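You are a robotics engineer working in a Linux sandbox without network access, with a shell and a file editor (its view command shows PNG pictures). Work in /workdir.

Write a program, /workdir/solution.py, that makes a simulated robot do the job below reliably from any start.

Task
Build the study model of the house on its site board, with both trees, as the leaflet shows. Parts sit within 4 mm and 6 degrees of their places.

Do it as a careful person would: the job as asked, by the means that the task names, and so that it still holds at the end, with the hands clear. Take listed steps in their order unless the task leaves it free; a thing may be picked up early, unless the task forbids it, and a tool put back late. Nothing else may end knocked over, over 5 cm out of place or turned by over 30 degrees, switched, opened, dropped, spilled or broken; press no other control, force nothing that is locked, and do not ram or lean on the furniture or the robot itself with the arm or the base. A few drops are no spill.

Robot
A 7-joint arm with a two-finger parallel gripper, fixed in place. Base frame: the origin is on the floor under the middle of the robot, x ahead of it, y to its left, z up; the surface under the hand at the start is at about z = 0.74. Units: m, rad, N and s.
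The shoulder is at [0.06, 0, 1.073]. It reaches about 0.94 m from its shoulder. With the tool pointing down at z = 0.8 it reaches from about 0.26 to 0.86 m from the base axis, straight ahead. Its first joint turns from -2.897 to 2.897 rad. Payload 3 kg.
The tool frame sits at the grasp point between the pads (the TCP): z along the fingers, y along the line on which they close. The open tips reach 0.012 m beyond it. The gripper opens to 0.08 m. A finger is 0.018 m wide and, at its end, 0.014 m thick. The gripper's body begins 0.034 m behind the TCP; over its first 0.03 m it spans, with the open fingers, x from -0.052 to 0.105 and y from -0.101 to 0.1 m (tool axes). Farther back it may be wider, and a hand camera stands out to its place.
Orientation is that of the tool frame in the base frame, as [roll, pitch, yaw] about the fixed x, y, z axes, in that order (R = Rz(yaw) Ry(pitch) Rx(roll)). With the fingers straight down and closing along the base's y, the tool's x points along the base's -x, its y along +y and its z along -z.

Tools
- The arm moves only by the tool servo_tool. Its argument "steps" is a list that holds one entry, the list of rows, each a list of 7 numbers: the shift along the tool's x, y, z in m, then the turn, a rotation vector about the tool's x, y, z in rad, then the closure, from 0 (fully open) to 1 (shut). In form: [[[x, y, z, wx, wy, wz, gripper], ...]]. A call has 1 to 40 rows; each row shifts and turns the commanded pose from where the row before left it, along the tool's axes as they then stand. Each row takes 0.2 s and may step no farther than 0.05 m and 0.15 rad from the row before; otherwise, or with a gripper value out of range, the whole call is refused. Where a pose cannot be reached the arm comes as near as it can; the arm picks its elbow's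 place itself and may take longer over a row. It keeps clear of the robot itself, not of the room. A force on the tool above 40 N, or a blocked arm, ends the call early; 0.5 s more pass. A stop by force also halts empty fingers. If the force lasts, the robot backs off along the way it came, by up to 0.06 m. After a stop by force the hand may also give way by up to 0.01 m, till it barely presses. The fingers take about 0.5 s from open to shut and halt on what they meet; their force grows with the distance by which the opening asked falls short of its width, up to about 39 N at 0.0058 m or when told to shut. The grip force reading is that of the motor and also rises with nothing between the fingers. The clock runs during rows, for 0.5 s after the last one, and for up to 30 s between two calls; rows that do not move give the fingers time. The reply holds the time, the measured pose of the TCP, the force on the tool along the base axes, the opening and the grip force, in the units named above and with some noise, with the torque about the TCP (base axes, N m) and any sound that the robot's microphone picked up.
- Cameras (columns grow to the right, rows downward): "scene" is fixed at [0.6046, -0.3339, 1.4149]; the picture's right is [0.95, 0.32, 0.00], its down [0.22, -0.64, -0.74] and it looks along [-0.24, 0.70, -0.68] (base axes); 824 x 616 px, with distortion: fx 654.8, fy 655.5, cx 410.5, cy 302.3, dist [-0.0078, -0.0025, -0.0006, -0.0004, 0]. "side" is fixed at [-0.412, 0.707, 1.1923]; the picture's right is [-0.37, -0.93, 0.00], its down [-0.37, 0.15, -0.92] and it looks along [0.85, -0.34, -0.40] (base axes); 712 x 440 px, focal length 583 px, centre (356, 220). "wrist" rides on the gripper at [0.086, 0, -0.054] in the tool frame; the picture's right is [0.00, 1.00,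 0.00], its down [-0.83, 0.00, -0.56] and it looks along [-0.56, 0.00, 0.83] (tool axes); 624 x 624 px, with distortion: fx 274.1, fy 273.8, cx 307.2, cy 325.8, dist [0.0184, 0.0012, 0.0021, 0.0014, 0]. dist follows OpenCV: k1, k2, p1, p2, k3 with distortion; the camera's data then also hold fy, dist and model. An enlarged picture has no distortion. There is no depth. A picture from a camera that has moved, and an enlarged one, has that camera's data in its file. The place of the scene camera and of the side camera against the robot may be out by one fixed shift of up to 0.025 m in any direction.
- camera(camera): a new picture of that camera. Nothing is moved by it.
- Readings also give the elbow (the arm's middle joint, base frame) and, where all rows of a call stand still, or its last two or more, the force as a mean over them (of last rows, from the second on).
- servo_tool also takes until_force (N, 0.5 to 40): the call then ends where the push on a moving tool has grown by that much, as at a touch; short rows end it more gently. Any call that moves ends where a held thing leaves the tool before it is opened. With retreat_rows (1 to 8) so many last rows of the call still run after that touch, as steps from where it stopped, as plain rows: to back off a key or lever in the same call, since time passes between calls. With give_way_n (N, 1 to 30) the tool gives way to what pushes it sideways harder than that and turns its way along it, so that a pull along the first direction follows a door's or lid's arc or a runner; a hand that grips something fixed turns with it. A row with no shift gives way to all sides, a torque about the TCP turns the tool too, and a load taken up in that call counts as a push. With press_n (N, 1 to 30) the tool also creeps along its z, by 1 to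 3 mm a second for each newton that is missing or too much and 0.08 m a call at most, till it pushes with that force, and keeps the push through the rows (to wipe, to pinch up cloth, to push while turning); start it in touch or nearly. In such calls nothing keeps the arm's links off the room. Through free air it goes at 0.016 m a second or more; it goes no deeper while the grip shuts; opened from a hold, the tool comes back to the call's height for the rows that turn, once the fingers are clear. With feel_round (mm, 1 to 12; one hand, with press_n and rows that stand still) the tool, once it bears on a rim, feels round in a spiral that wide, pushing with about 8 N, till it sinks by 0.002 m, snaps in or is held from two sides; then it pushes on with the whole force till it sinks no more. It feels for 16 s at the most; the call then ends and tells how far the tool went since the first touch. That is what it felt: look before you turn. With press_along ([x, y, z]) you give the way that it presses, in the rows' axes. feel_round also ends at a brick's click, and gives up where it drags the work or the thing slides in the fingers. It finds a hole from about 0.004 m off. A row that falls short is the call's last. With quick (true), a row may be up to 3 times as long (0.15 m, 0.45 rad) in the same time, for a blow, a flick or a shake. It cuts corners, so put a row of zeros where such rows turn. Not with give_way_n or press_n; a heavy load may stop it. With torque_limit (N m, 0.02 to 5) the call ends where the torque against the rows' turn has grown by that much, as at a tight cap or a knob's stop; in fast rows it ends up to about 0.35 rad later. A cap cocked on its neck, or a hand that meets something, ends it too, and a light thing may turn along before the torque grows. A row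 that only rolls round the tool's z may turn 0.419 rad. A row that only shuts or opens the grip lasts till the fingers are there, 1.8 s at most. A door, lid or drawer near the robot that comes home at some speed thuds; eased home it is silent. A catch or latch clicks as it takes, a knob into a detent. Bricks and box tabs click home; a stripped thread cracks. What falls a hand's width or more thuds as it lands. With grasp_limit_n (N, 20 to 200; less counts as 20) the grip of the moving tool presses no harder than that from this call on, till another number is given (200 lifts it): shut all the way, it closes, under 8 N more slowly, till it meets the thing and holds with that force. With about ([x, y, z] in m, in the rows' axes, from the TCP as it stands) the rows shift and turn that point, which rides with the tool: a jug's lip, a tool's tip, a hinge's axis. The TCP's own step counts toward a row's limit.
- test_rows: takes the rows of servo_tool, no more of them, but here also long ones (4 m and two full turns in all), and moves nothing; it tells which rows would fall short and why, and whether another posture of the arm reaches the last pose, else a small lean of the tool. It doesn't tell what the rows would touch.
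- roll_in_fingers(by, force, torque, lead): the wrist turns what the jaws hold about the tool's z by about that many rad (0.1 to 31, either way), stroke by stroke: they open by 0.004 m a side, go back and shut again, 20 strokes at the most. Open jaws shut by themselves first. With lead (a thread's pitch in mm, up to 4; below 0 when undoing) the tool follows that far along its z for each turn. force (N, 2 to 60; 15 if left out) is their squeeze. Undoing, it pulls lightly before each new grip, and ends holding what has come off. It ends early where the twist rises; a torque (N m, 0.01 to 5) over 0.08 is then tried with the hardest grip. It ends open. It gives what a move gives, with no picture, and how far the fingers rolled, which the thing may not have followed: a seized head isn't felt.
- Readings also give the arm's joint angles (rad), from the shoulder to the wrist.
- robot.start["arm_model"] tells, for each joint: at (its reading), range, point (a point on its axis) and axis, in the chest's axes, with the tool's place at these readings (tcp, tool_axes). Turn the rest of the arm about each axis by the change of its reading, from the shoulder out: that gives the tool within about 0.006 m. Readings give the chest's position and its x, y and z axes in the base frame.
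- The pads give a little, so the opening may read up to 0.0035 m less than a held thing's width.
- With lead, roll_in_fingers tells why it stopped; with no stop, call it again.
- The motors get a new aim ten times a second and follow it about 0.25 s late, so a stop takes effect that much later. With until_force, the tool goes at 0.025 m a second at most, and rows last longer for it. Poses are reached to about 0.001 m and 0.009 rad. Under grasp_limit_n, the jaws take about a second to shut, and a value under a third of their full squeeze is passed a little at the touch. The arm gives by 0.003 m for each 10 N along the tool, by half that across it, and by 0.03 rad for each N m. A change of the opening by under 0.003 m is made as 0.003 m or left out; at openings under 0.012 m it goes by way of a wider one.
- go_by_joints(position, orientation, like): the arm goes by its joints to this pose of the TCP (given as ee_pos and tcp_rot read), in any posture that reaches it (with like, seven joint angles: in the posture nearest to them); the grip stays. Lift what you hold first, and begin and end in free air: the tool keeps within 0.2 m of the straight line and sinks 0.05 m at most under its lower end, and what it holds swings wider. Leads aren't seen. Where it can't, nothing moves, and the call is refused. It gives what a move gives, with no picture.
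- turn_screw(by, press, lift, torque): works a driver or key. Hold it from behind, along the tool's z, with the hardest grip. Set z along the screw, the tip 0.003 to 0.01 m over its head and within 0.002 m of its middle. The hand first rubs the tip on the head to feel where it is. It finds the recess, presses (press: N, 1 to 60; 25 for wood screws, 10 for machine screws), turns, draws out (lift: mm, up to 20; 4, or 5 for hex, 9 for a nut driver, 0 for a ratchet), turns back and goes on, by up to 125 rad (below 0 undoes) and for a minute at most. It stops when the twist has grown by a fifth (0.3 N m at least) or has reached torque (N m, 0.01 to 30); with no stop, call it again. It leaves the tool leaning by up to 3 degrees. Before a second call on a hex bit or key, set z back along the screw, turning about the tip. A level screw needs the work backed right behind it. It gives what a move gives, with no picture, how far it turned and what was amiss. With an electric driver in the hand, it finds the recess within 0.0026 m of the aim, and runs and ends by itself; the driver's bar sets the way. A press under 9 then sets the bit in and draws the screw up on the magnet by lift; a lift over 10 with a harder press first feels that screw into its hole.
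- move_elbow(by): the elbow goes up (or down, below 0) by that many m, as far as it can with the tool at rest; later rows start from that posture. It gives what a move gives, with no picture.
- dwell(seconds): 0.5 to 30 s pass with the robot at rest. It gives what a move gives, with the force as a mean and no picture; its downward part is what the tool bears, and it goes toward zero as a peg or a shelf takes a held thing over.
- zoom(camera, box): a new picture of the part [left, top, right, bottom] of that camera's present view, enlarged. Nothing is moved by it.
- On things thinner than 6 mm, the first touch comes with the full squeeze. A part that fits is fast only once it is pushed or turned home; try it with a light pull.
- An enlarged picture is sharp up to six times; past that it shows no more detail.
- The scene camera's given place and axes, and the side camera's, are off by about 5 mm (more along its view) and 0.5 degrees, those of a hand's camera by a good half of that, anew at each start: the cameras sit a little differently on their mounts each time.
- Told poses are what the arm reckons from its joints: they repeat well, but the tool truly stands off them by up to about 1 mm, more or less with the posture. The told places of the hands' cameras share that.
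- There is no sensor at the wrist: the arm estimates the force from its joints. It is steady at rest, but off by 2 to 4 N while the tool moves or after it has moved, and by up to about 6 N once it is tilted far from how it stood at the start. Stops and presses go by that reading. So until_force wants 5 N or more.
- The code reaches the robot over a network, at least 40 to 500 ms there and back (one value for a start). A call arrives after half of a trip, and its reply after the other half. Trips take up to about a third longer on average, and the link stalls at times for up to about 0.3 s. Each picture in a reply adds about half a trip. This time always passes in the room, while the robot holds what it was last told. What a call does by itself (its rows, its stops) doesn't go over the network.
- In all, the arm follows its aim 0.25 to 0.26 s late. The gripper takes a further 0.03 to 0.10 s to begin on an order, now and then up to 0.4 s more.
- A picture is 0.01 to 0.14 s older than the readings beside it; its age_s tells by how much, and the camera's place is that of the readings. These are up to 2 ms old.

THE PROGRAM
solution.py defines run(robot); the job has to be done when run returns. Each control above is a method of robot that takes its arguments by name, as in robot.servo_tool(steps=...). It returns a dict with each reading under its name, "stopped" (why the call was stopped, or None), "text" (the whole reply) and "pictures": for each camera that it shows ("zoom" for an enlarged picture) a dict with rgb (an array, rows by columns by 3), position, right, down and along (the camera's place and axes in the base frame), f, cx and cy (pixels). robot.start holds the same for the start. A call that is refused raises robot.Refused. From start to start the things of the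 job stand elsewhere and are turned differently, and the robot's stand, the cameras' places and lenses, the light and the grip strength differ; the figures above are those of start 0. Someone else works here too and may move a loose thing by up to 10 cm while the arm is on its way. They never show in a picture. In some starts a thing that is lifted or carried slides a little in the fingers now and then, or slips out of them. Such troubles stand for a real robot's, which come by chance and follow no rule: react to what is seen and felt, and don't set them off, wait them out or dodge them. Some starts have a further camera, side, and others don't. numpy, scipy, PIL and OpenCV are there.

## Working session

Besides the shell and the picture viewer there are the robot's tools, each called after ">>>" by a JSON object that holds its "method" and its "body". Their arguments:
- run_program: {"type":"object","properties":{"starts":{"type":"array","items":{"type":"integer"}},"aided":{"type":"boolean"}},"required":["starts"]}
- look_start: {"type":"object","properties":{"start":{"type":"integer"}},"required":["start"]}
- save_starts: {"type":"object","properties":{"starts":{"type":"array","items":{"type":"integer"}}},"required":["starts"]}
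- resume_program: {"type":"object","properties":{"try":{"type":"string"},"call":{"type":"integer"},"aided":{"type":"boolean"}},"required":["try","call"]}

Start 0 reads:
time_s: 0.0
ee_pos: [0.3968, 0.279, 1.0652]
tcp_rot: [-3.142, -0.002, 3.14]
contact_force: [0.0, 0.0, 0.0]
wrist_torque: [0.0, 0.0, 0.0]
opening: 0.0801
gripper_force: 0.0
joint angles: [0.656, -0.323, 0.033, 2.435, 0.012, 1.031, 0.682]
elbow: [0.041, -0.0111, 1.3989]
chest position: [0.0001, 0.0001, 1.0729]
chest axes: [[1.0, 0.0, 0.0], [0.0, 1.0, 0.0], [0.0, 0.0, 1.0]]
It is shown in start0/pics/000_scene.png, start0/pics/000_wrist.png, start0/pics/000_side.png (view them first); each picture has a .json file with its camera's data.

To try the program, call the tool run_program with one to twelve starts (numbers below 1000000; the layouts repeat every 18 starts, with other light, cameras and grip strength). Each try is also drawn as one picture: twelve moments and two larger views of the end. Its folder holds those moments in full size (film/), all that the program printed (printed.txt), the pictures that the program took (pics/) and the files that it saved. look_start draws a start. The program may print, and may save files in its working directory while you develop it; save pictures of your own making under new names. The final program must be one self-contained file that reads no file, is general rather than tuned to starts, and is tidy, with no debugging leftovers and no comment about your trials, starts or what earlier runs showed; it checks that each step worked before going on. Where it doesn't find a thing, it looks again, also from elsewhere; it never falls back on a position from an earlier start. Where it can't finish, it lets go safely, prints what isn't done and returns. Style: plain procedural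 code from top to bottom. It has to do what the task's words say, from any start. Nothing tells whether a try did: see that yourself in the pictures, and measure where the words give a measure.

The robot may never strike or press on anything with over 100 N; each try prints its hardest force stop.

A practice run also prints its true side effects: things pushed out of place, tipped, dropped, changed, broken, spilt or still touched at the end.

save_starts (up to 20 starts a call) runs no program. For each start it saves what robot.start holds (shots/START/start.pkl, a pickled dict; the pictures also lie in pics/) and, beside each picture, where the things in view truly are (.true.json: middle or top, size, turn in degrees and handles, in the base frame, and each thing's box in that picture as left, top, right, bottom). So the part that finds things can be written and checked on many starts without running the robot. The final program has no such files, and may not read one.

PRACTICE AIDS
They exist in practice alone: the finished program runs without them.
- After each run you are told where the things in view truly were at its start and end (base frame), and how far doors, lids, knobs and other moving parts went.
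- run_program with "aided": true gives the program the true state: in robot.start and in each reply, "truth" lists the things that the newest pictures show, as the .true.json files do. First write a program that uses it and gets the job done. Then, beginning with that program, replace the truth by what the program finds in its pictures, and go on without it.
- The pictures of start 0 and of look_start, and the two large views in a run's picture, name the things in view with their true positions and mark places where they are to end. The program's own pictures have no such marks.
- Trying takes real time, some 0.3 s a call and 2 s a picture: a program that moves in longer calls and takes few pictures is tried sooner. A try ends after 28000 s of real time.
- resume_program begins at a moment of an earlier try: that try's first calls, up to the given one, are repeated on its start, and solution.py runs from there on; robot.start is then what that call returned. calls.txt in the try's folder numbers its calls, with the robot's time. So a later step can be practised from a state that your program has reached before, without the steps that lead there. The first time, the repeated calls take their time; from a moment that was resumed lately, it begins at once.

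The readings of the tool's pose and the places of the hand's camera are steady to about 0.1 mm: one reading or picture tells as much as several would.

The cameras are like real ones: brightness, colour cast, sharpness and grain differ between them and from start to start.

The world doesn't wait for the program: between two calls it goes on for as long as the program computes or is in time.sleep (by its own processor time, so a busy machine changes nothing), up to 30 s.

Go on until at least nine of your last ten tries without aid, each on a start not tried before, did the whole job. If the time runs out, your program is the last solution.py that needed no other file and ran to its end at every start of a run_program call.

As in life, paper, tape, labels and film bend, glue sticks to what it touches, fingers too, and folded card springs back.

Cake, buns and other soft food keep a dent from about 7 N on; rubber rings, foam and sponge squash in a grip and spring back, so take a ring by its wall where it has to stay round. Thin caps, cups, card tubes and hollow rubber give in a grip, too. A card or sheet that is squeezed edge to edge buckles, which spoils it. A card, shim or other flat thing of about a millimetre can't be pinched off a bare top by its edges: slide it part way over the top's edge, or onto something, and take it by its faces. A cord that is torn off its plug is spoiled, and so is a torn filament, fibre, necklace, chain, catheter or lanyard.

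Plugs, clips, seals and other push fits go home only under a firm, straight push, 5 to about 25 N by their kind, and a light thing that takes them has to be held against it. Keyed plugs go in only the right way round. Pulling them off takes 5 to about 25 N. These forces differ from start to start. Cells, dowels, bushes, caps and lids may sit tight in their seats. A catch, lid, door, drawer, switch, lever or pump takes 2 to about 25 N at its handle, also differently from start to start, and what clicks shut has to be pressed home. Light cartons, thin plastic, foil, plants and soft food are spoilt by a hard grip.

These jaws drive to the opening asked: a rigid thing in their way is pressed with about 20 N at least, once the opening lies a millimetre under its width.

```bash
cd /workdir; ls -laR . | head -50; cat start0/pics/*.json
```

```text
.:
total 16
drwxr-xr-x  4 agent agent 4096 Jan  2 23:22 .
drwxr-xr-x 22 root  root  4096 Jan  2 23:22 ..
drwxr-xr-x  2 agent agent 4096 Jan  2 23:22 pics
drwxr-xr-x  3 agent agent 4096 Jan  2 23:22 start0

./pics:
total 8
drwxr-xr-x 2 agent agent 4096 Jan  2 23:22 .
drwxr-xr-x 4 agent agent 4096 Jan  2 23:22 ..

./start0:
total 12
drwxr-xr-x 3 agent agent 4096 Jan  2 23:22 .
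drwxr-xr-x 4 agent agent 4096 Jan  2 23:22 ..
drwxr-xr-x 2 agent agent 4096 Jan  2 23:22 pics

./start0/pics:
total 1632
drwxr-xr-x 2 agent agent   4096 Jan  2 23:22 .
drwxr-xr-x 3 agent agent   4096 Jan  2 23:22 ..
-rw-r--r-- 1 agent agent    275 Jan  1  1970 000_scene.json
-rw-r--r-- 1 agent agent 675423 Jan  1  1970 000_scene.png
-rw-r--r-- 1 agent agent    197 Jan  1  1970 000_side.json
-rw-r--r-- 1 agent agent 518478 Jan  1  1970 000_side.png
-rw-r--r-- 1 agent agent    271 Jan  1  1970 000_wrist.json
-rw-r--r-- 1 agent agent 450940 Jan  1  1970 000_wrist.png
{"position": [0.6046, -0.3339, 1.4149], "right": [0.9469, 0.3216, 0.0], "down": [0.2174, -0.64, -0.737], "along": [-0.237, 0.6979, -0.6759], "f": 654.8, "cx": 410.5, "cy": 302.3, "fy": 655.5, "dist": [-0.0078, -0.0025, -0.0006, -0.0004, 0], "model": "radial", "age_s": 0.023}{"position": [-0.412, 0.707, 1.1923], "right": [-0.3658, -0.9307, 0.0], "down": [-0.3704, 0.1456, -0.9174], "along": [0.8538, -0.3356, -0.398], "f": 583.2, "cx": 356.0, "cy": 220.0, "age_s": 0.022}{"position": [0.3111, 0.279, 1.1207], "right": [0.0017, 1.0, 0.0008], "down": [0.8273, -0.002, 0.5617], "along": [0.5617, -0.0004, -0.8273], "f": 274.1, "cx": 307.2, "cy": 325.8, "fy": 273.8, "dist": [0.0184, 0.0012, 0.0021, 0.0014, 0], "model": "radial", "age_s": 0.045}
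```

View /workdir/start0/pics/000_scene.png

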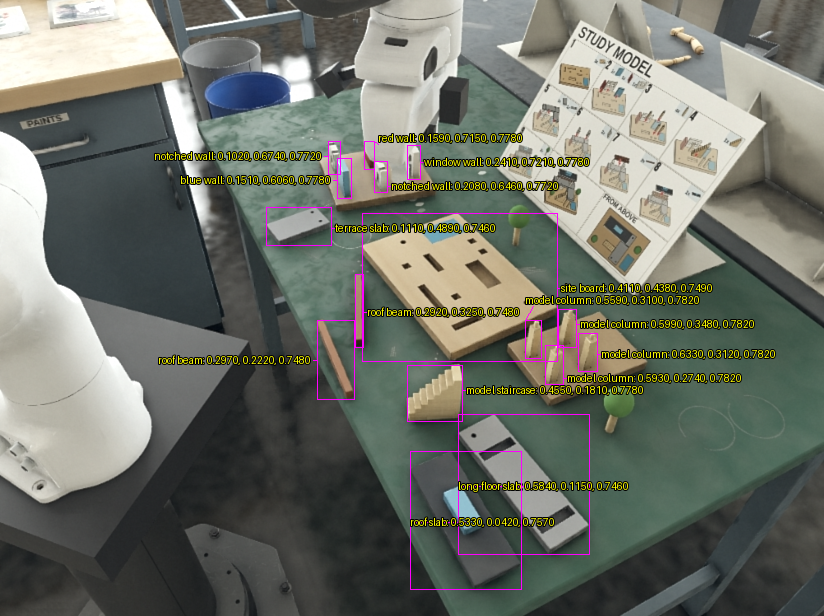

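View /workdir/start0/pics/000_wrist.png

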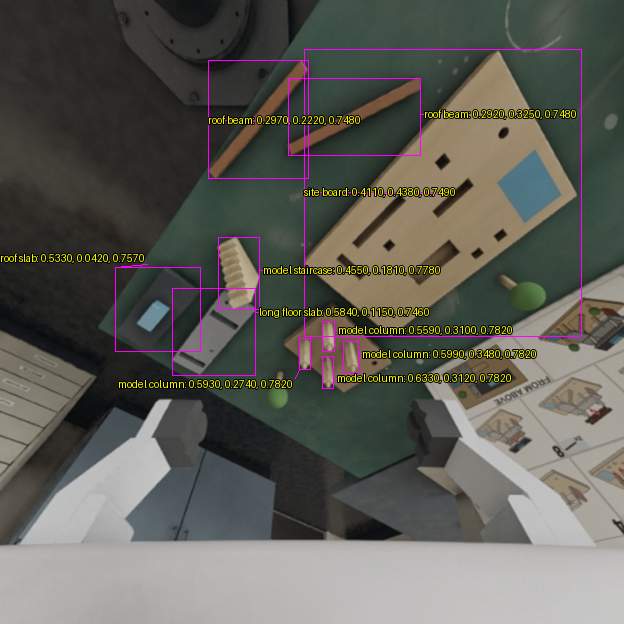

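View /workdir/start0/pics/000_side.png

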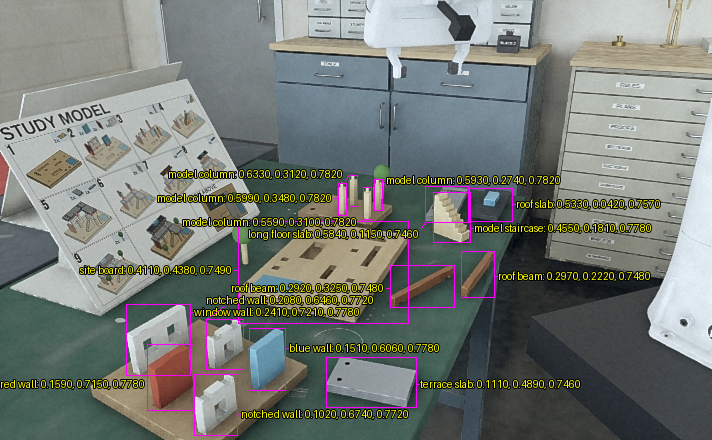

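>>> {"method": "save_starts", "body": {"starts": [0,1,2,3,4,5,6,7,8,9,10,11,12,13,14,15,16,17]}}

```text
shots/0: start.pkl, pics/000_scene.true.json, pics/000_wrist.true.json, pics/000_side.true.json
shots/1: start.pkl, pics/000_scene.true.json, pics/000_wrist.true.json, pics/000_side.true.json
shots/2: start.pkl, pics/000_scene.true.json, pics/000_wrist.true.json, pics/000_side.true.json
shots/3: start.pkl, pics/000_scene.true.json, pics/000_wrist.true.json, pics/000_side.true.json
shots/4: start.pkl, pics/000_scene.true.json, pics/000_wrist.true.json, pics/000_side.true.json
shots/5: start.pkl, pics/000_scene.true.json, pics/000_wrist.true.json, pics/000_side.true.json
shots/6: start.pkl, pics/000_scene.true.json, pics/000_wrist.true.json, pics/000_side.true.json
shots/7: start.pkl, pics/000_scene.true.json, pics/000_wrist.true.json, pics/000_side.true.json
shots/8: start.pkl, pics/000_scene.true.json, pics/000_wrist.true.json, pics/000_side.true.json
shots/9: start.pkl, pics/000_scene.true.json, pics/000_wrist.true.json, pics/000_side.true.json
shots/10: start.pkl, pics/000_scene.true.json, pics/000_wrist.true.json, pics/000_side.true.json
shots/11: start.pkl, pics/000_scene.true.json, pics/000_wrist.true.json, pics/000_side.true.json
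shots/12: start.pkl, pics/000_scene.true.json, pics/000_wrist.true.json, pics/000_side.true.json
shots/13: start.pkl, pics/000_scene.true.json, pics/000_wrist.true.json, pics/000_side.true.json
shots/14: start.pkl, pics/000_scene.true.json, pics/000_wrist.true.json, pics/000_side.true.json
shots/15: start.pkl, pics/000_scene.true.json, pics/000_wrist.true.json, pics/000_side.true.json
shots/16: start.pkl, pics/000_scene.true.json, pics/000_wrist.true.json, pics/000_side.true.json
shots/17: start.pkl, pics/000_scene.true.json, pics/000_wrist.true.json, pics/000_side.true.json
```

```bash
cd /workdir; nproc; free -g; python3 -V; pip list 2>/dev/null; which gcc g++ cc
```

```text
2
               total        used        free      shared  buff/cache   available
Mem:               3           0           3           0           0           3
Swap:              0           0           0
Python 3.13.15which: no gcc in (/usr/local/sbin:/usr/local/bin:/usr/sbin:/usr/bin:/sbin:/bin)
which: no g++ in (/usr/local/sbin:/usr/local/bin:/usr/sbin:/usr/bin:/sbin:/bin)
which: no cc in (/usr/local/sbin:/usr/local/bin:/usr/sbin:/usr/bin:/sbin:/bin)
```

```bash
cd /workdir; ls -R shots/0 shots/1; cat shots/0/pics/000_scene.true.json; echo; python3 -c "
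import pickle,numpy,scipy,cv2,PIL
print(numpy.__version__,scipy.__version__,cv2.__version__,PIL.__version__)
s=pickle.load(open('shots/0/start.pkl','rb'))
for k,v in s.items():
    if k=='pictures':
        for c,p in v.items(): print(c,{a:(b if a!='rgb' else b.shape) for a,b in p.items()})
    else: print(k,repr(v))
"; python3 -c "import matplotlib"; python3 -c "import numba"; python3 -c "import sklearn"; python3 -c "import torch"
```

```text
shots/0:
pics
start.pkl

shots/0/pics:
000_scene.json
000_scene.png
000_scene.true.json
000_side.json
000_side.png
000_side.true.json
000_wrist.json
000_wrist.png
000_wrist.true.json

shots/1:
pics
start.pkl

shots/1/pics:
000_scene.json
000_scene.png
000_scene.true.json
000_side.json
000_side.png
000_side.true.json
000_wrist.json
000_wrist.png
000_wrist.true.json
{"time_s": 0.0, "things": [{"name": "site board", "centre": [0.411, 0.438, 0.749], "size": [0.28, 0.19, 0.018], "yaw": 139.0, "tilt": 0, "foot_top_z": [0.74, 0.758], "box": [362, 213, 557, 361]}, {"name": "window wall", "centre": [0.241, 0.721, 0.778], "size": [0.08, 0.012, 0.064], "yaw": -54.0, "tilt": 0, "foot_top_z": [0.746, 0.81], "box": [407, 145, 420, 179]}, {"name": "red wall", "centre": [0.159, 0.715, 0.778], "size": [0.048, 0.012, 0.064], "yaw": -54.0, "tilt": 0, "foot_top_z": [0.746, 0.81], "box": [364, 141, 374, 169]}, {"name": "blue wall", "centre": [0.151, 0.606, 0.778], "size": [0.048, 0.012, 0.064], "yaw": -54.0, "tilt": 0, "foot_top_z": [0.746, 0.81], "box": [337, 158, 351, 198]}, {"name": "model column", "centre": [0.559, 0.31, 0.782], "size": [0.012, 0.012, 0.073], "yaw": -47.0, "tilt": 0, "foot_top_z": [0.746, 0.819], "box": [525, 320, 541, 358]}, {"name": "model column", "centre": [0.593, 0.274, 0.782], "size": [0.012, 0.012, 0.073], "yaw": -47.0, "tilt":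 0, "foot_top_z": [0.746, 0.819], "box": [545, 345, 563, 384]}, {"name": "model column", "centre": [0.599, 0.348, 0.782], "size": [0.012, 0.012, 0.073], "yaw": -47.0, "tilt": 0, "foot_top_z": [0.746, 0.819], "box": [558, 309, 576, 347]}, {"name": "model column", "centre": [0.633, 0.312, 0.782], "size": [0.012, 0.012, 0.073], "yaw": -47.0, "tilt": 0, "foot_top_z": [0.746, 0.819], "box": [578, 333, 597, 371]}, {"name": "model staircase", "centre": [0.455, 0.181, 0.778], "size": [0.066, 0.026, 0.076], "yaw": 23.0, "tilt": 0, "foot_top_z": [0.74, 0.816], "box": [407, 365, 462, 421]}, {"name": "long floor slab", "centre": [0.584, 0.115, 0.746], "size": [0.18, 0.056, 0.012], "yaw": 140.0, "tilt": 0, "foot_top_z": [0.74, 0.752], "box": [458, 414, 589, 554]}, {"name": "terrace slab", "centre": [0.111, 0.489, 0.746], "size": [0.056, 0.098, 0.012], "yaw": 142.0, "tilt": 0, "foot_top_z": [0.74, 0.752], "box": [266, 207, 331, 245]}, {"name": "notched wall", "centre": [0.208, 0.646, 0.772], "size": [0.048, 0.012, 0.052], "yaw": -54.0, "tilt": 0, "foot_top_z": [0.746, 0.798], "box": [374, 161, 387, 192]}, {"name": "notched wall", "centre": [0.102, 0.674, 0.772], "size": [0.048, 0.012, 0.052], "yaw": -54.0, "tilt": 0, "foot_top_z": [0.746, 0.798], "box": [328, 141, 340, 174]}, {"name": "roof beam", "centre": [0.297, 0.222, 0.748], "size": [0.144, 0.01, 0.016], "yaw": -50.0, "tilt": 0, "foot_top_z": [0.74, 0.756], "box": [317, 320, 354, 399]}, {"name": "roof beam", "centre": [0.292, 0.325, 0.748], "size": [0.144, 0.01, 0.016], "yaw": 112.0, "tilt": 0, "foot_top_z": [0.74, 0.756], "box": [355, 274, 363, 347]}, {"name": "roof slab", "centre": [0.533, 0.042, 0.757], "size": [0.156, 0.056, 0.034], "yaw": -45.0, "tilt": 0, "foot_top_z": [0.74, 0.773], "box": [410, 451, 521, 589]}]}
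2.3.5 1.16.1 4.12.0 12.3.0
stopped None
text 'time_s: 0.0\nee_pos: [0.3968, 0.279, 1.0652]\ntcp_rot: [-3.142, -0.002, 3.14]\ncontact_force: [0.0, 0.0, 0.0]\nwrist_torque: [0.0, 0.0, 0.0]\nopening: 0.0801\ngripper_force: 0.0\njoint angles: [0.656, -0.323, 0.033, 2.435, 0.012, 1.031, 0.682]\nelbow: [0.041, -0.0111, 1.3989]\nchest position: [0.0001, 0.0001, 1.0729]\nchest axes: [[1.0, 0.0, 0.0], [0.0, 1.0, 0.0], [0.0, 0.0, 1.0]]'
time_s 0.0
ee_pos [0.3968, 0.279, 1.0652]
tcp_rot [-3.142, -0.002, 3.14]
contact_force [0.0, 0.0, 0.0]
wrist_torque [0.0, 0.0, 0.0]
opening 0.0801
gripper_force 0.0
joint angles [0.656, -0.323, 0.033, 2.435, 0.012, 1.031, 0.682]
elbow [0.041, -0.0111, 1.3989]
chest position [0.0001, 0.0001, 1.0729]
chest axes [[1.0, 0.0, 0.0], [0.0, 1.0, 0.0], [0.0, 0.0, 1.0]]
scene {'position': array([ 0.6046, -0.3339,  1.4149]), 'right': array([0.9469, 0.3216, 0.    ]), 'down': array([ 0.2174, -0.64  , -0.737 ]), 'along': array([-0.237 ,  0.6979, -0.6759]), 'f': 654.8, 'cx': 410.5, 'cy': 302.3, 'fy': 655.5, 'dist': array([-0.0078, -0.0025, -0.0006, -0.0004,  0.    ]), 'model': 'radial', 'age_s': 0.023, 'rgb': (616, 824, 3)}
wrist {'position': array([0.3111, 0.279 , 1.1207]), 'right': array([1.7e-03, 1.0e+00, 8.0e-04]), 'down': array([ 0.8273, -0.002 ,  0.5617]), 'along': array([ 5.617e-01, -4.000e-04, -8.273e-01]), 'f': 274.1, 'cx': 307.2, 'cy': 325.8, 'fy': 273.8, 'dist': array([0.0184, 0.0012, 0.0021, 0.0014, 0.    ]), 'model': 'radial', 'age_s': 0.045, 'rgb': (624, 624, 3)}
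side {'position': array([-0.412 ,  0.707 ,  1.1923]), 'right': array([-0.3658, -0.9307,  0.    ]), 'down': array([-0.3704,  0.1456, -0.9174]), 'along': array([ 0.8538, -0.3356, -0.398 ]), 'f': 583.2, 'cx': 356.0, 'cy': 220.0, 'age_s': 0.022, 'rgb': (440, 712, 3)}
arm_model {'at': [0.65642, -0.32358, 0.03351, 2.43404, 0.01274, 1.03219, 0.6826], 'range': [[-2.86234, 2.86234], [-1.72788, 1.72788], [-2.86234, 2.86234], [0.10472, 3.03687], [-2.86234, 2.86234], [-0.57596, 3.12414], [-3.64774, 2.07694]], 'point': [[0.06, 0.0, 0.0], [0.06, 0.0, 0.0], [-0.0196, -0.0613, 0.2996], [0.0406, -0.0114, 0.3258], [0.3287, 0.2237, 0.1993], [0.3287, 0.2237, 0.1993], [0.3969, 0.2791, 0.0922]], 'axis': [[0.0, 0.0, 1.0], [-0.6102, 0.7922, 0.0], [-0.252, -0.1941, 0.9481], [-0.6351, 0.7724, -0.0107], [0.6661, 0.5406, -0.5138], [-0.6301, 0.7765, 0.0002], [-0.0009, -0.0004, -1.0]], 'slides': [False, False, False, False, False, False, False], 'tcp': [0.3968, 0.279, -0.0078], 'tool_axes': [[-1.0, 0.0009, 0.0009], [0.0009, 1.0, -0.0004], [-0.0009, -0.0004, -1.0]]}Traceback (most recent call last):
  File "<string>", line 1, in <module>
    import matplotlib
ModuleNotFoundError: No module named 'matplotlib'
Traceback (most recent call last):
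  File "<string>", line 1, in <module>
    import numba
ModuleNotFoundError: No module named 'numba'
Traceback (most recent call last):
  File "<string>", line 1, in <module>
    import sklearn
ModuleNotFoundError: No module named 'sklearn'
Traceback (most recent call last):
  File "<string>", line 1, in <module>
    import torch
ModuleNotFoundError: No module named 'torch'
```

>>> {"method": "look_start", "body": {"start": 1}}

```text
time_s: 0.0
ee_pos: [0.4451, 0.1928, 1.0061]
tcp_rot: [3.141, -0.002, 3.142]
contact_force: [0.0, 0.0, 0.0]
wrist_torque: [0.0, 0.0, 0.0]
opening: 0.0799
gripper_force: 0.0
joint angles: [0.464, -0.264, 0.0, 2.539, 0.002, 0.867, 0.464]
elbow: [0.058, -0.001, 1.3999]
chest position: [-0.0001, -0.0001, 1.0729]
chest axes: [[1.0, 0.0, 0.0], [0.0, 1.0, 0.0], [0.0, 0.0, 1.0]]
pictures: runs/002_start1/pics/000_scene.png, runs/002_start1/pics/000_wrist.png, runs/002_start1/pics/000_side.png
```

```bash
cd /workdir; cat > mont.py <<'E'
import sys,cv2,numpy as np
def mont(ims,cols,w=None):
    ims=[cv2.imread(i) if isinstance(i,str) else i for i in ims]
    if w: ims=[cv2.resize(i,(w,int(i.shape[0]*w/i.shape[1])),interpolation=cv2.INTER_AREA if w<i.shape[1] else cv2.INTER_CUBIC) for i in ims]
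    H=max(i.shape[0] for i in ims);W=max(i.shape[1] for i in ims)
    rows=(len(ims)+cols-1)//cols
    o=np.zeros((rows*H,cols*W,3),np.uint8)
    for k,i in enumerate(ims): o[k//cols*H:k//cols*H+i.shape[0],k%cols*W:k%cols*W+i.shape[1]]=i
    return o
if __name__=='__main__':
    cv2.imwrite(sys.argv[1],mont(sys.argv[4:],int(sys.argv[2]),int(sys.argv[3])))
E
python3 mont.py /tmp/a.png 3 660 shots/{0,1,2,3,4,5,6,7,8}/pics/000_scene.png;python3 mont.py /tmp/b.png 3 660 shots/{9,10,11,12,13,14,15,16,17}/pics/000_scene.png
cat > solution.py <<'E'
def run(robot):
    for box in ([490,10,790,290],[550,40,650,130],[610,60,730,180],[520,85,640,185],[580,130,700,240],[525,155,625,235],[570,190,680,290]):
        r=robot.zoom(camera="scene",box=box)
        print(r['text'], r['pictures']['zoom']['rgb'].shape)
    for box in ([355,205,565,370],[315,130,435,220],[500,295,650,410],[400,355,480,430],[400,405,600,595],[260,195,340,255],[590,380,650,440]):
        r=robot.zoom(camera="scene",box=box)
    for box in ([110,295,300,440],[320,160,520,250],[310,340,430,420]):
        r=robot.zoom(camera="side",box=box)
    print(robot.start.get('truth'))
E
```

```text
(no output)
```

View /tmp/a.png

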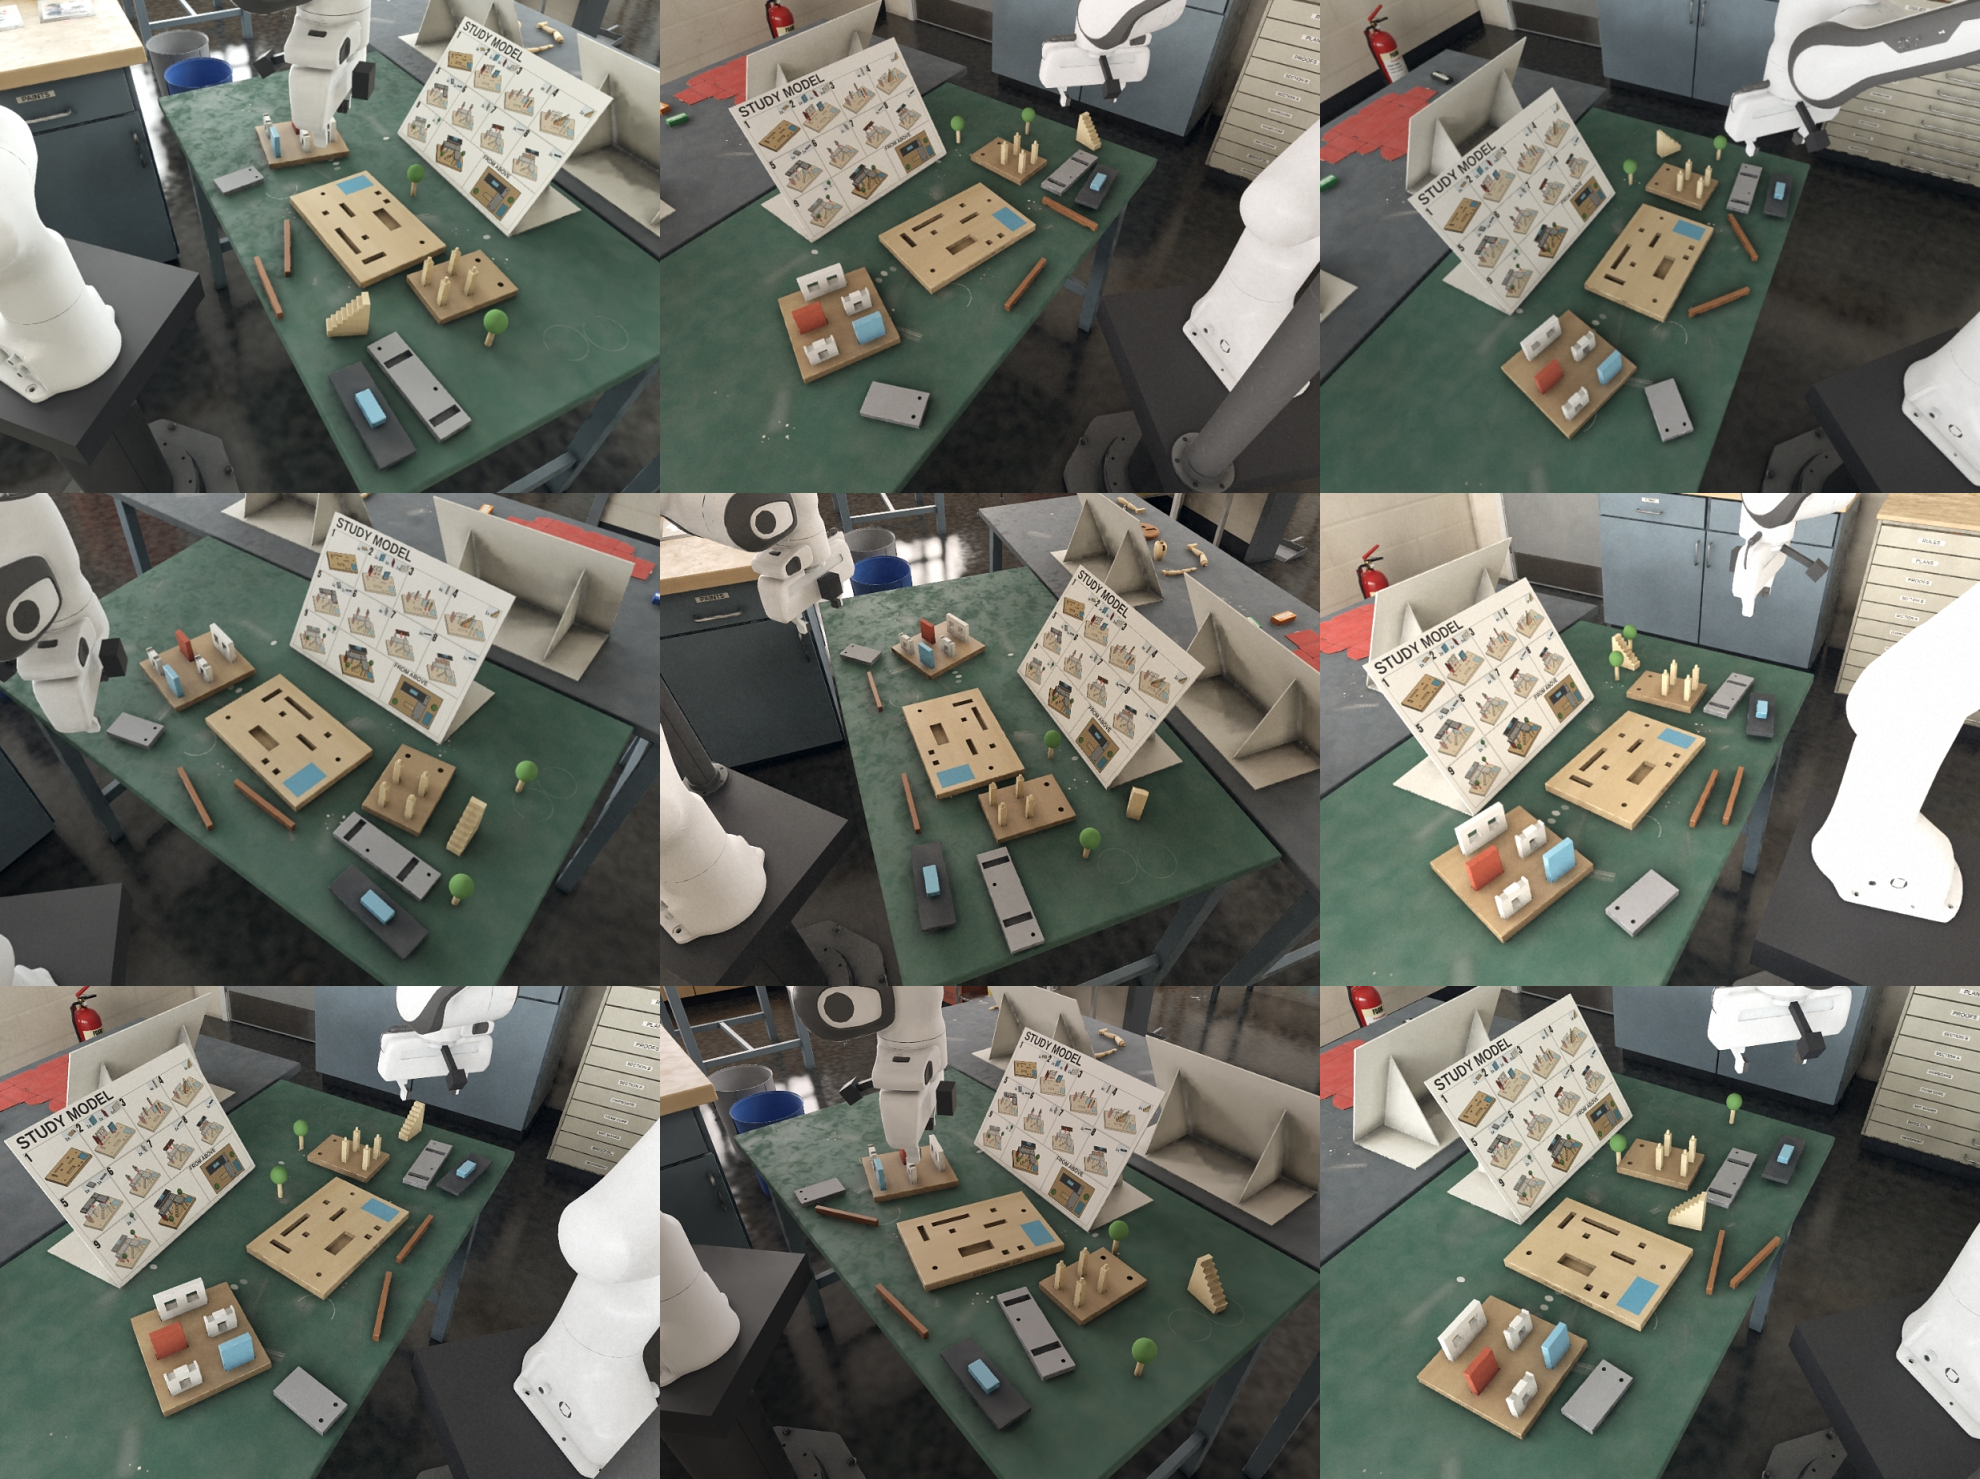

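View /tmp/b.png

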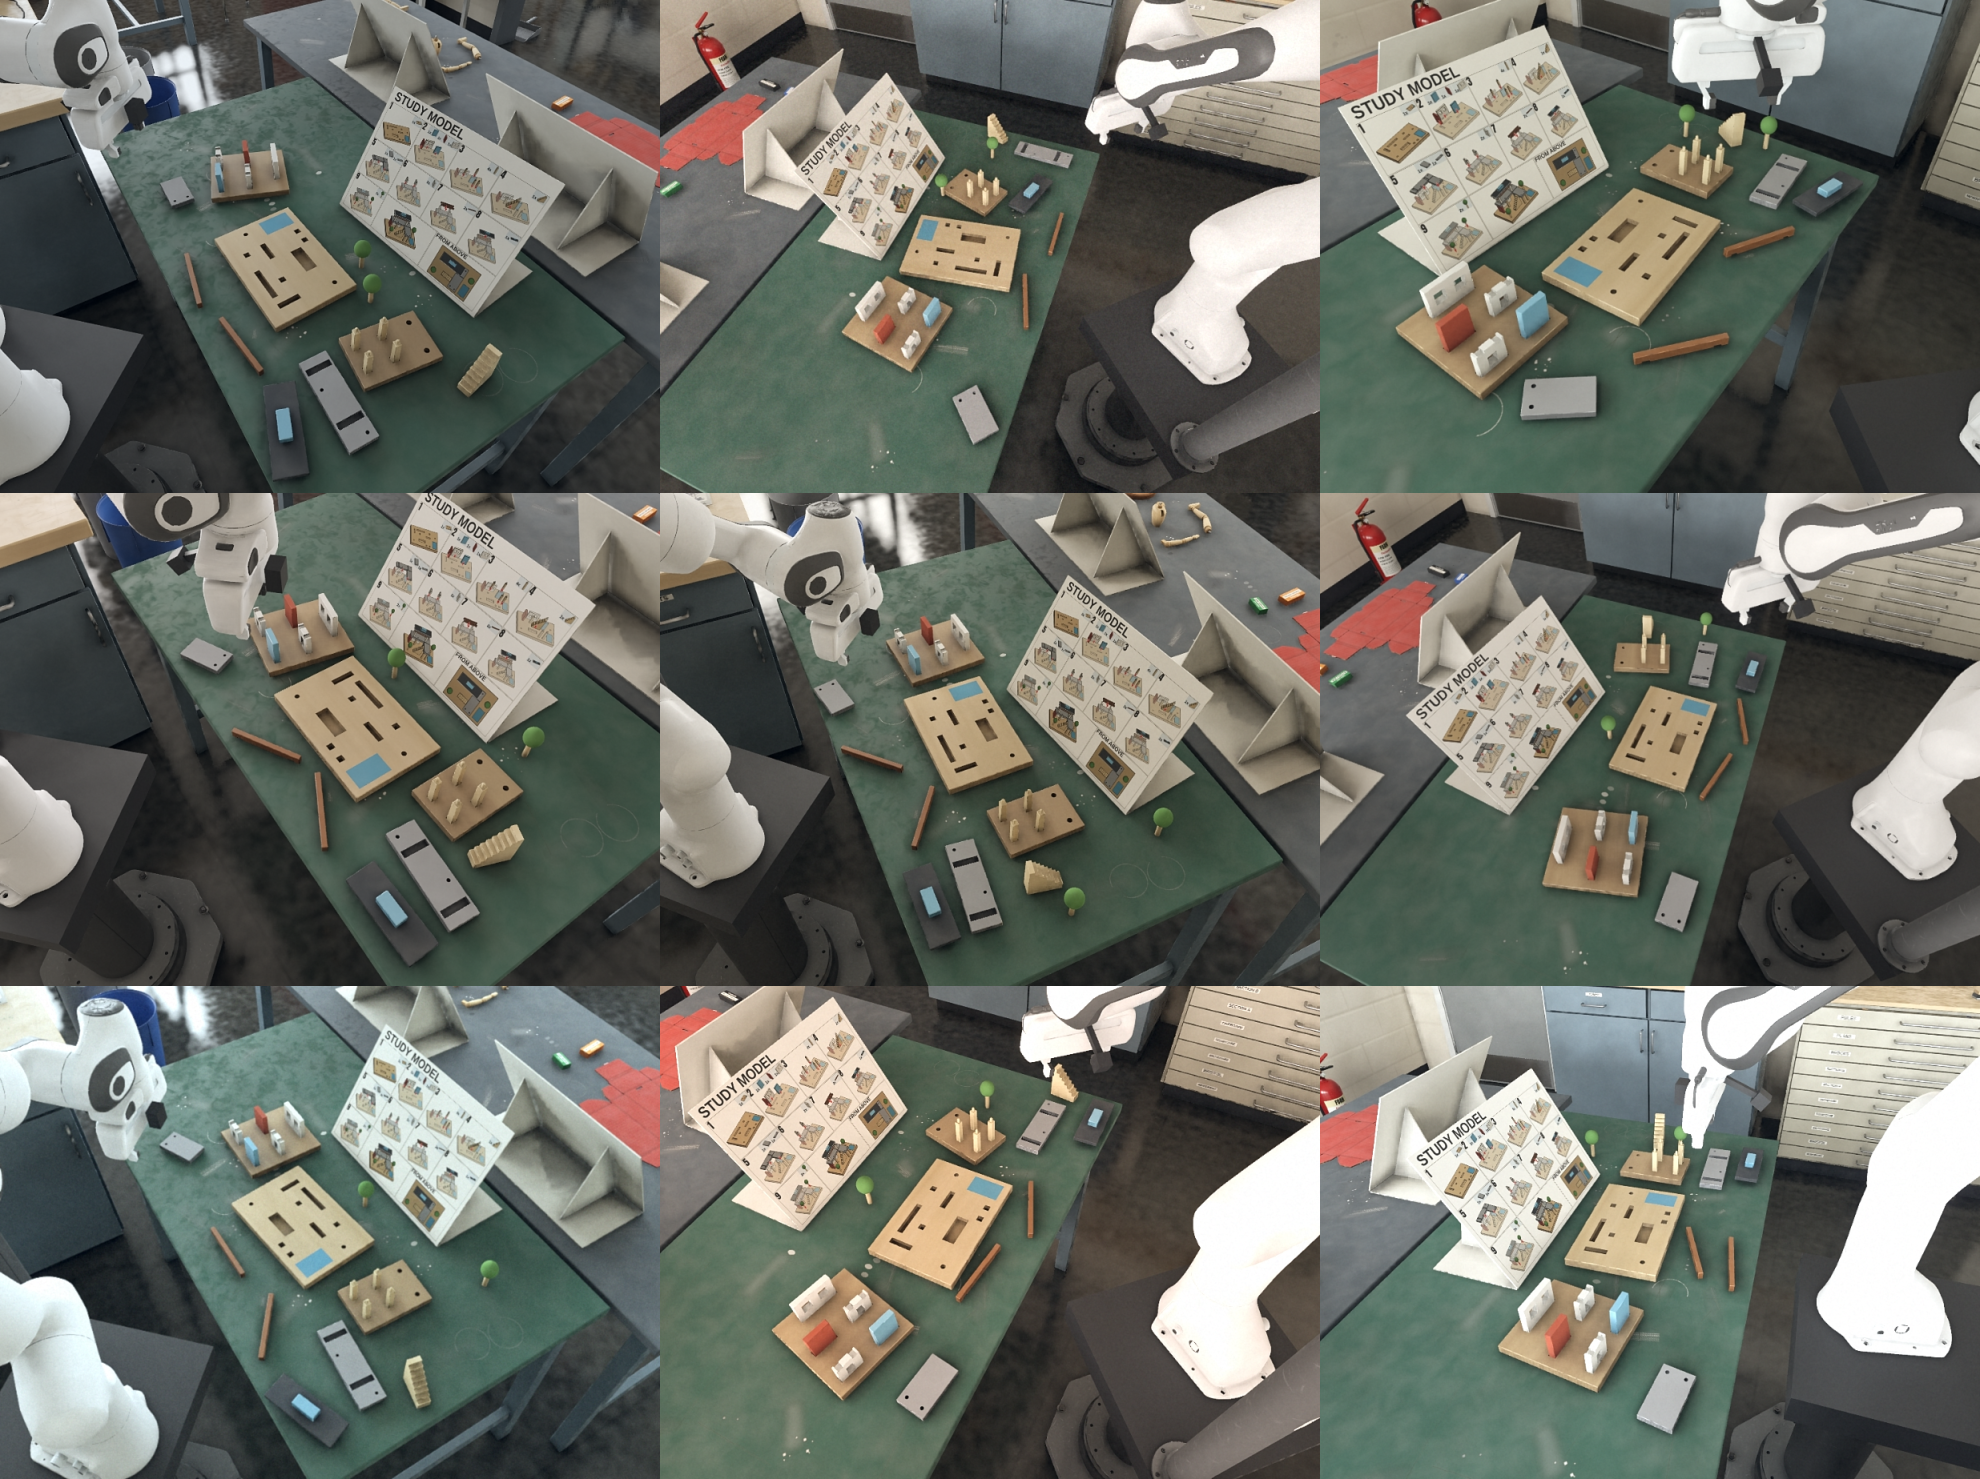

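>>> {"method": "run_program", "body": {"starts": [0], "aided": true}}

```text
start 0: the program ran to its end; ended at 10 s after 17 calls; force stops 0; side effects: none; picture: runs/003_start0/film.png
truly, at the start (base frame, m): site board middle [0.411, 0.438, 0.749], turned 139.0 degrees; window wall middle [0.241, 0.721, 0.778], turned -54.0 degrees; red wall middle [0.159, 0.715, 0.778], turned -54.0 degrees; blue wall middle [0.151, 0.606, 0.778], turned -54.0 degrees; model column middle [0.559, 0.31, 0.782], turned -47.0 degrees; model column middle [0.593, 0.274, 0.782], turned -47.0 degrees; model column middle [0.599, 0.348, 0.782], turned -47.0 degrees; model column middle [0.633, 0.312, 0.782], turned -47.0 degrees; model staircase middle [0.455, 0.181, 0.778], turned 23.0 degrees; long floor slab middle [0.584, 0.115, 0.746], turned 140.0 degrees; terrace slab middle [0.111, 0.489, 0.746], turned 142.0 degrees; notched wall middle [0.208, 0.646, 0.772], turned -54.0 degrees; notched wall middle [0.102, 0.674, 0.772], turned -54.0 degrees; roof beam middle [0.297, 0.222, 0.748], turned -50.0 degrees; roof beam middle [0.292, 0.325, 0.748], turned 112.0 degrees; roof slab middle [0.533, 0.042, 0.757], turned -45.0 degrees
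truly, at the end (base frame, m): site board middle [0.411, 0.438, 0.749], turned 139.0 degrees; window wall middle [0.241, 0.721, 0.778], turned -54.0 degrees; red wall middle [0.159, 0.715, 0.778], turned -54.0 degrees; blue wall middle [0.151, 0.606, 0.778], turned -54.0 degrees; model column middle [0.559, 0.31, 0.782], turned -47.0 degrees; model column middle [0.593, 0.274, 0.782], turned -47.0 degrees; model column middle [0.599, 0.348, 0.782], turned -47.0 degrees; model column middle [0.633, 0.312, 0.782], turned -47.0 degrees; model staircase middle [0.455, 0.181, 0.778], turned 23.0 degrees; long floor slab middle [0.584, 0.115, 0.746], turned 140.0 degrees; terrace slab middle [0.111, 0.489, 0.746], turned 142.0 degrees; notched wall middle [0.208, 0.646, 0.772], turned -54.0 degrees; notched wall middle [0.102, 0.674, 0.772], turned -54.0 degrees; roof beam middle [0.297, 0.222, 0.748], turned -50.0 degrees; roof beam middle [0.292, 0.325, 0.748], turned 112.0 degrees; roof slab middle [0.533, 0.042, 0.757], turned -45.0 degrees
d cy of its own (613, 824, 3)
5.57 times; it has an f, cx and cy of its own (613, 824, 3)
7.66 times; it has an f, cx and cy of its own (613, 824, 3)
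6.13 times; it has an f, cx and cy of its own (613, 824, 3)
[{'name': 'site board', 'centre': [0.411, 0.438, 0.749], 'size': [0.28, 0.19, 0.018], 'yaw': 139.0, 'tilt': 0, 'foot_top_z': [0.74, 0.758]}, {'name': 'window wall', 'centre': [0.241, 0.721, 0.778], 'size': [0.08, 0.012, 0.064], 'yaw': -54.0, 'tilt': 0, 'foot_top_z': [0.746, 0.81]}, {'name': 'red wall', 'centre': [0.159, 0.715, 0.778], 'size': [0.048, 0.012, 0.064], 'yaw': -54.0, 'tilt': 0, 'foot_top_z': [0.746, 0.81]}, {'name': 'blue wall', 'centre': [0.151, 0.606, 0.778], 'size': [0.048, 0.012, 0.064], 'yaw': -54.0, 'tilt': 0, 'foot_top_z': [0.746, 0.81]}, {'name': 'model column', 'centre': [0.559, 0.31, 0.782], 'size': [0.012, 0.012, 0.073], 'yaw': -47.0, 'tilt': 0, 'foot_top_z': [0.746, 0.819]}, {'name': 'model column', 'centre': [0.593, 0.274, 0.782], 'size': [0.012, 0.012, 0.073], 'yaw': -47.0, 'tilt': 0, 'foot_top_z': [0.746, 0.819]}, {'name': 'model column', 'centre': [0.599, 0.348, 0.782], 'size': [0.012, 0.012, 0.073], 'yaw': -47.0, 'tilt': 0, 'foot_top_z': [0.746, 0.819]}, {'name': 'model column', 'centre': [0.633, 0.312, 0.782], 'size': [0.012, 0.012, 0.073], 'yaw': -47.0, 'tilt': 0, 'foot_top_z': [0.746, 0.819]}, {'name': 'model staircase', 'centre': [0.455, 0.181, 0.778], 'size': [0.066, 0.026, 0.076], 'yaw': 23.0, 'tilt': 0, 'foot_top_z': [0.74, 0.816]}, {'name': 'long floor slab', 'centre': [0.584, 0.115, 0.746], 'size': [0.18, 0.056, 0.012], 'yaw': 140.0, 'tilt': 0, 'foot_top_z': [0.74, 0.752]}, {'name': 'terrace slab', 'centre': [0.111, 0.489, 0.746], 'size': [0.056, 0.098, 0.012], 'yaw': 142.0, 'tilt': 0, 'foot_top_z': [0.74, 0.752]}, {'name': 'notched wall', 'centre': [0.208, 0.646, 0.772], 'size': [0.048, 0.012, 0.052], 'yaw': -54.0, 'tilt': 0, 'foot_top_z': [0.746, 0.798]}, {'name': 'notched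 wall', 'centre': [0.102, 0.674, 0.772], 'size': [0.048, 0.012, 0.052], 'yaw': -54.0, 'tilt': 0, 'foot_top_z': [0.746, 0.798]}, {'name': 'roof beam', 'centre': [0.297, 0.222, 0.748], 'size': [0.144, 0.01, 0.016], 'yaw': -50.0, 'tilt': 0, 'foot_top_z': [0.74, 0.756]}, {'name': 'roof beam', 'centre': [0.292, 0.325, 0.748], 'size': [0.144, 0.01, 0.016], 'yaw': 112.0, 'tilt': 0, 'foot_top_z': [0.74, 0.756]}, {'name': 'roof slab', 'centre': [0.533, 0.042, 0.757], 'size': [0.156, 0.056, 0.034], 'yaw': -45.0, 'tilt': 0, 'foot_top_z': [0.74, 0.773]}]
```

```bash
cd /workdir; ls runs/003_start0 runs/003_start0/pics; cat runs/003_start0/calls.txt; head -c 1500 runs/003_start0/printed.txt; python3 mont.py /tmp/a.png 3 660 runs/003_start0/pics/00{2,3,4,5,6,7}*.png;  python3 mont.py /tmp/b.png 3 660 runs/003_start0/pics/0{08,10,11,12,13,14,15,16,17}*.png
```

```text
runs/003_start0:
calls.txt
film
film.png
pics
printed.txt
solution.py

runs/003_start0/pics:
000_scene.json
000_scene.png
000_side.json
000_side.png
000_wrist.json
000_wrist.png
001_zoom.json
001_zoom.png
002_zoom.json
002_zoom.png
003_zoom.json
003_zoom.png
004_zoom.json
004_zoom.png
005_zoom.json
005_zoom.png
006_zoom.json
006_zoom.png
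007_zoom.json
007_zoom.png
008_zoom.json
008_zoom.png
009_zoom.json
009_zoom.png
010_zoom.json
010_zoom.png
012_zoom.json
012_zoom.png
013_zoom.json
013_zoom.png
014_zoom.json
014_zoom.png
015_zoom.json
015_zoom.png
016_zoom.json
016_zoom.png
017_zoom.json
017_zoom.png
018_zoom.json
018_zoom.png
1 0.2 s zoom
2 0.8 s zoom
3 1.4 s zoom
4 2.0 s zoom
5 2.6 s zoom
6 3.2 s zoom
7 3.8 s zoom
8 4.4 s zoom
9 5.0 s zoom
10 5.6 s zoom
11 6.2 s zoom
12 6.8 s zoom
13 7.4 s zoom
14 8.0 s zoom
15 8.6 s zoom
16 9.2 s zoom
17 9.8 s zoom
2.18 times; it has an f, cx and cy of its own (613, 824, 3)
6.79 times; it has an f, cx and cy of its own (613, 824, 3)
5.09 times; it has an f, cx and cy of its own (613, 824, 3)
6.12 times; it has an f, cx and cy of its own (613, 824, 3)
5.57 times; it has an f, cx and cy of its own (613, 824, 3)
7.66 times; it has an f, cx and cy of its own (613, 824, 3)
6.13 times; it has an f, cx and cy of its own (613, 824, 3)
[{'name': 'site board', 'centre': [0.411, 0.438, 0.749], 'size': [0.28, 0.19, 0.018], 'yaw': 139.0, 'tilt': 0, 'foot_top_z': [0.74, 0.758]}, {'name': 'window wall', 'centre': [0.241, 0.721, 0.778], 'size': [0.08, 0.012, 0.064], 'yaw': -54.0, 'tilt': 0, 'foot_top_z': [0.746, 0.81]}, {'name': 'red wall', 'centre': [0.159, 0.715, 0.778], 'size': [0.048, 0.012, 0.064], 'yaw': -54.0, 'tilt': 0, 'foot_top_z': [0.746, 0.81]}, {'name': 'blue wall', 'centre': [0.151, 0.606, 0.778], 'size': [0.048, 0.012, 0.064], 'yaw': -54.0, 'tilt': 0, 'foot_top_z': [0.746, 0.81]}, {'name': 'model column', 'centre': [0.559, 0.31, 0.782], 'size': [0.012, 0.012, 0.073], 'yaw': -47.0, 'tilt': 0, 'foot_top_z': [0.746, 0.819]}, {'name': 'model column', 'centre': [0.593, 0.274, 0.782], 'size': [0.012, 0.012, 0.073], 'yaw': -47.0, 'tilt': 0, 'foot_top_z': [0.746, 0.819]}, {'name':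 'model column', 'centre': [0.599, 0.348, 0.782], 'size': [0.012, 0.012, 0.073], 'yaw': -47.0, 'tilt': 0, 'foot_top_z': [0.746, 0.819]}, {'name': 'model column', 'centre': [0.633, 0.312, 0.782], 'size': [0.012, 0.012, 0[ WARN:0@0.041] global loadsave.cpp:275 findDecoder imread_('runs/003_start0/pics/011*.png'): can't open/read file: check file path/integrity
Traceback (most recent call last):
  File "/workdir/mont.py", line 11, in <module>
    cv2.imwrite(sys.argv[1],mont(sys.argv[4:],int(sys.argv[2]),int(sys.argv[3])))
                            ~~~~^^^^^^^^^^^^^^^^^^^^^^^^^^^^^^^^^^^^^^^^^^^^^^^^
  File "/workdir/mont.py", line 4, in mont
    if w: ims=[cv2.resize(i,(w,int(i.shape[0]*w/i.shape[1])),interpolation=cv2.INTER_AREA if w<i.shape[1] else cv2.INTER_CUBIC) for i in ims]
                                   ^^^^^^^
AttributeError: 'NoneType' object has no attribute 'shape'
```

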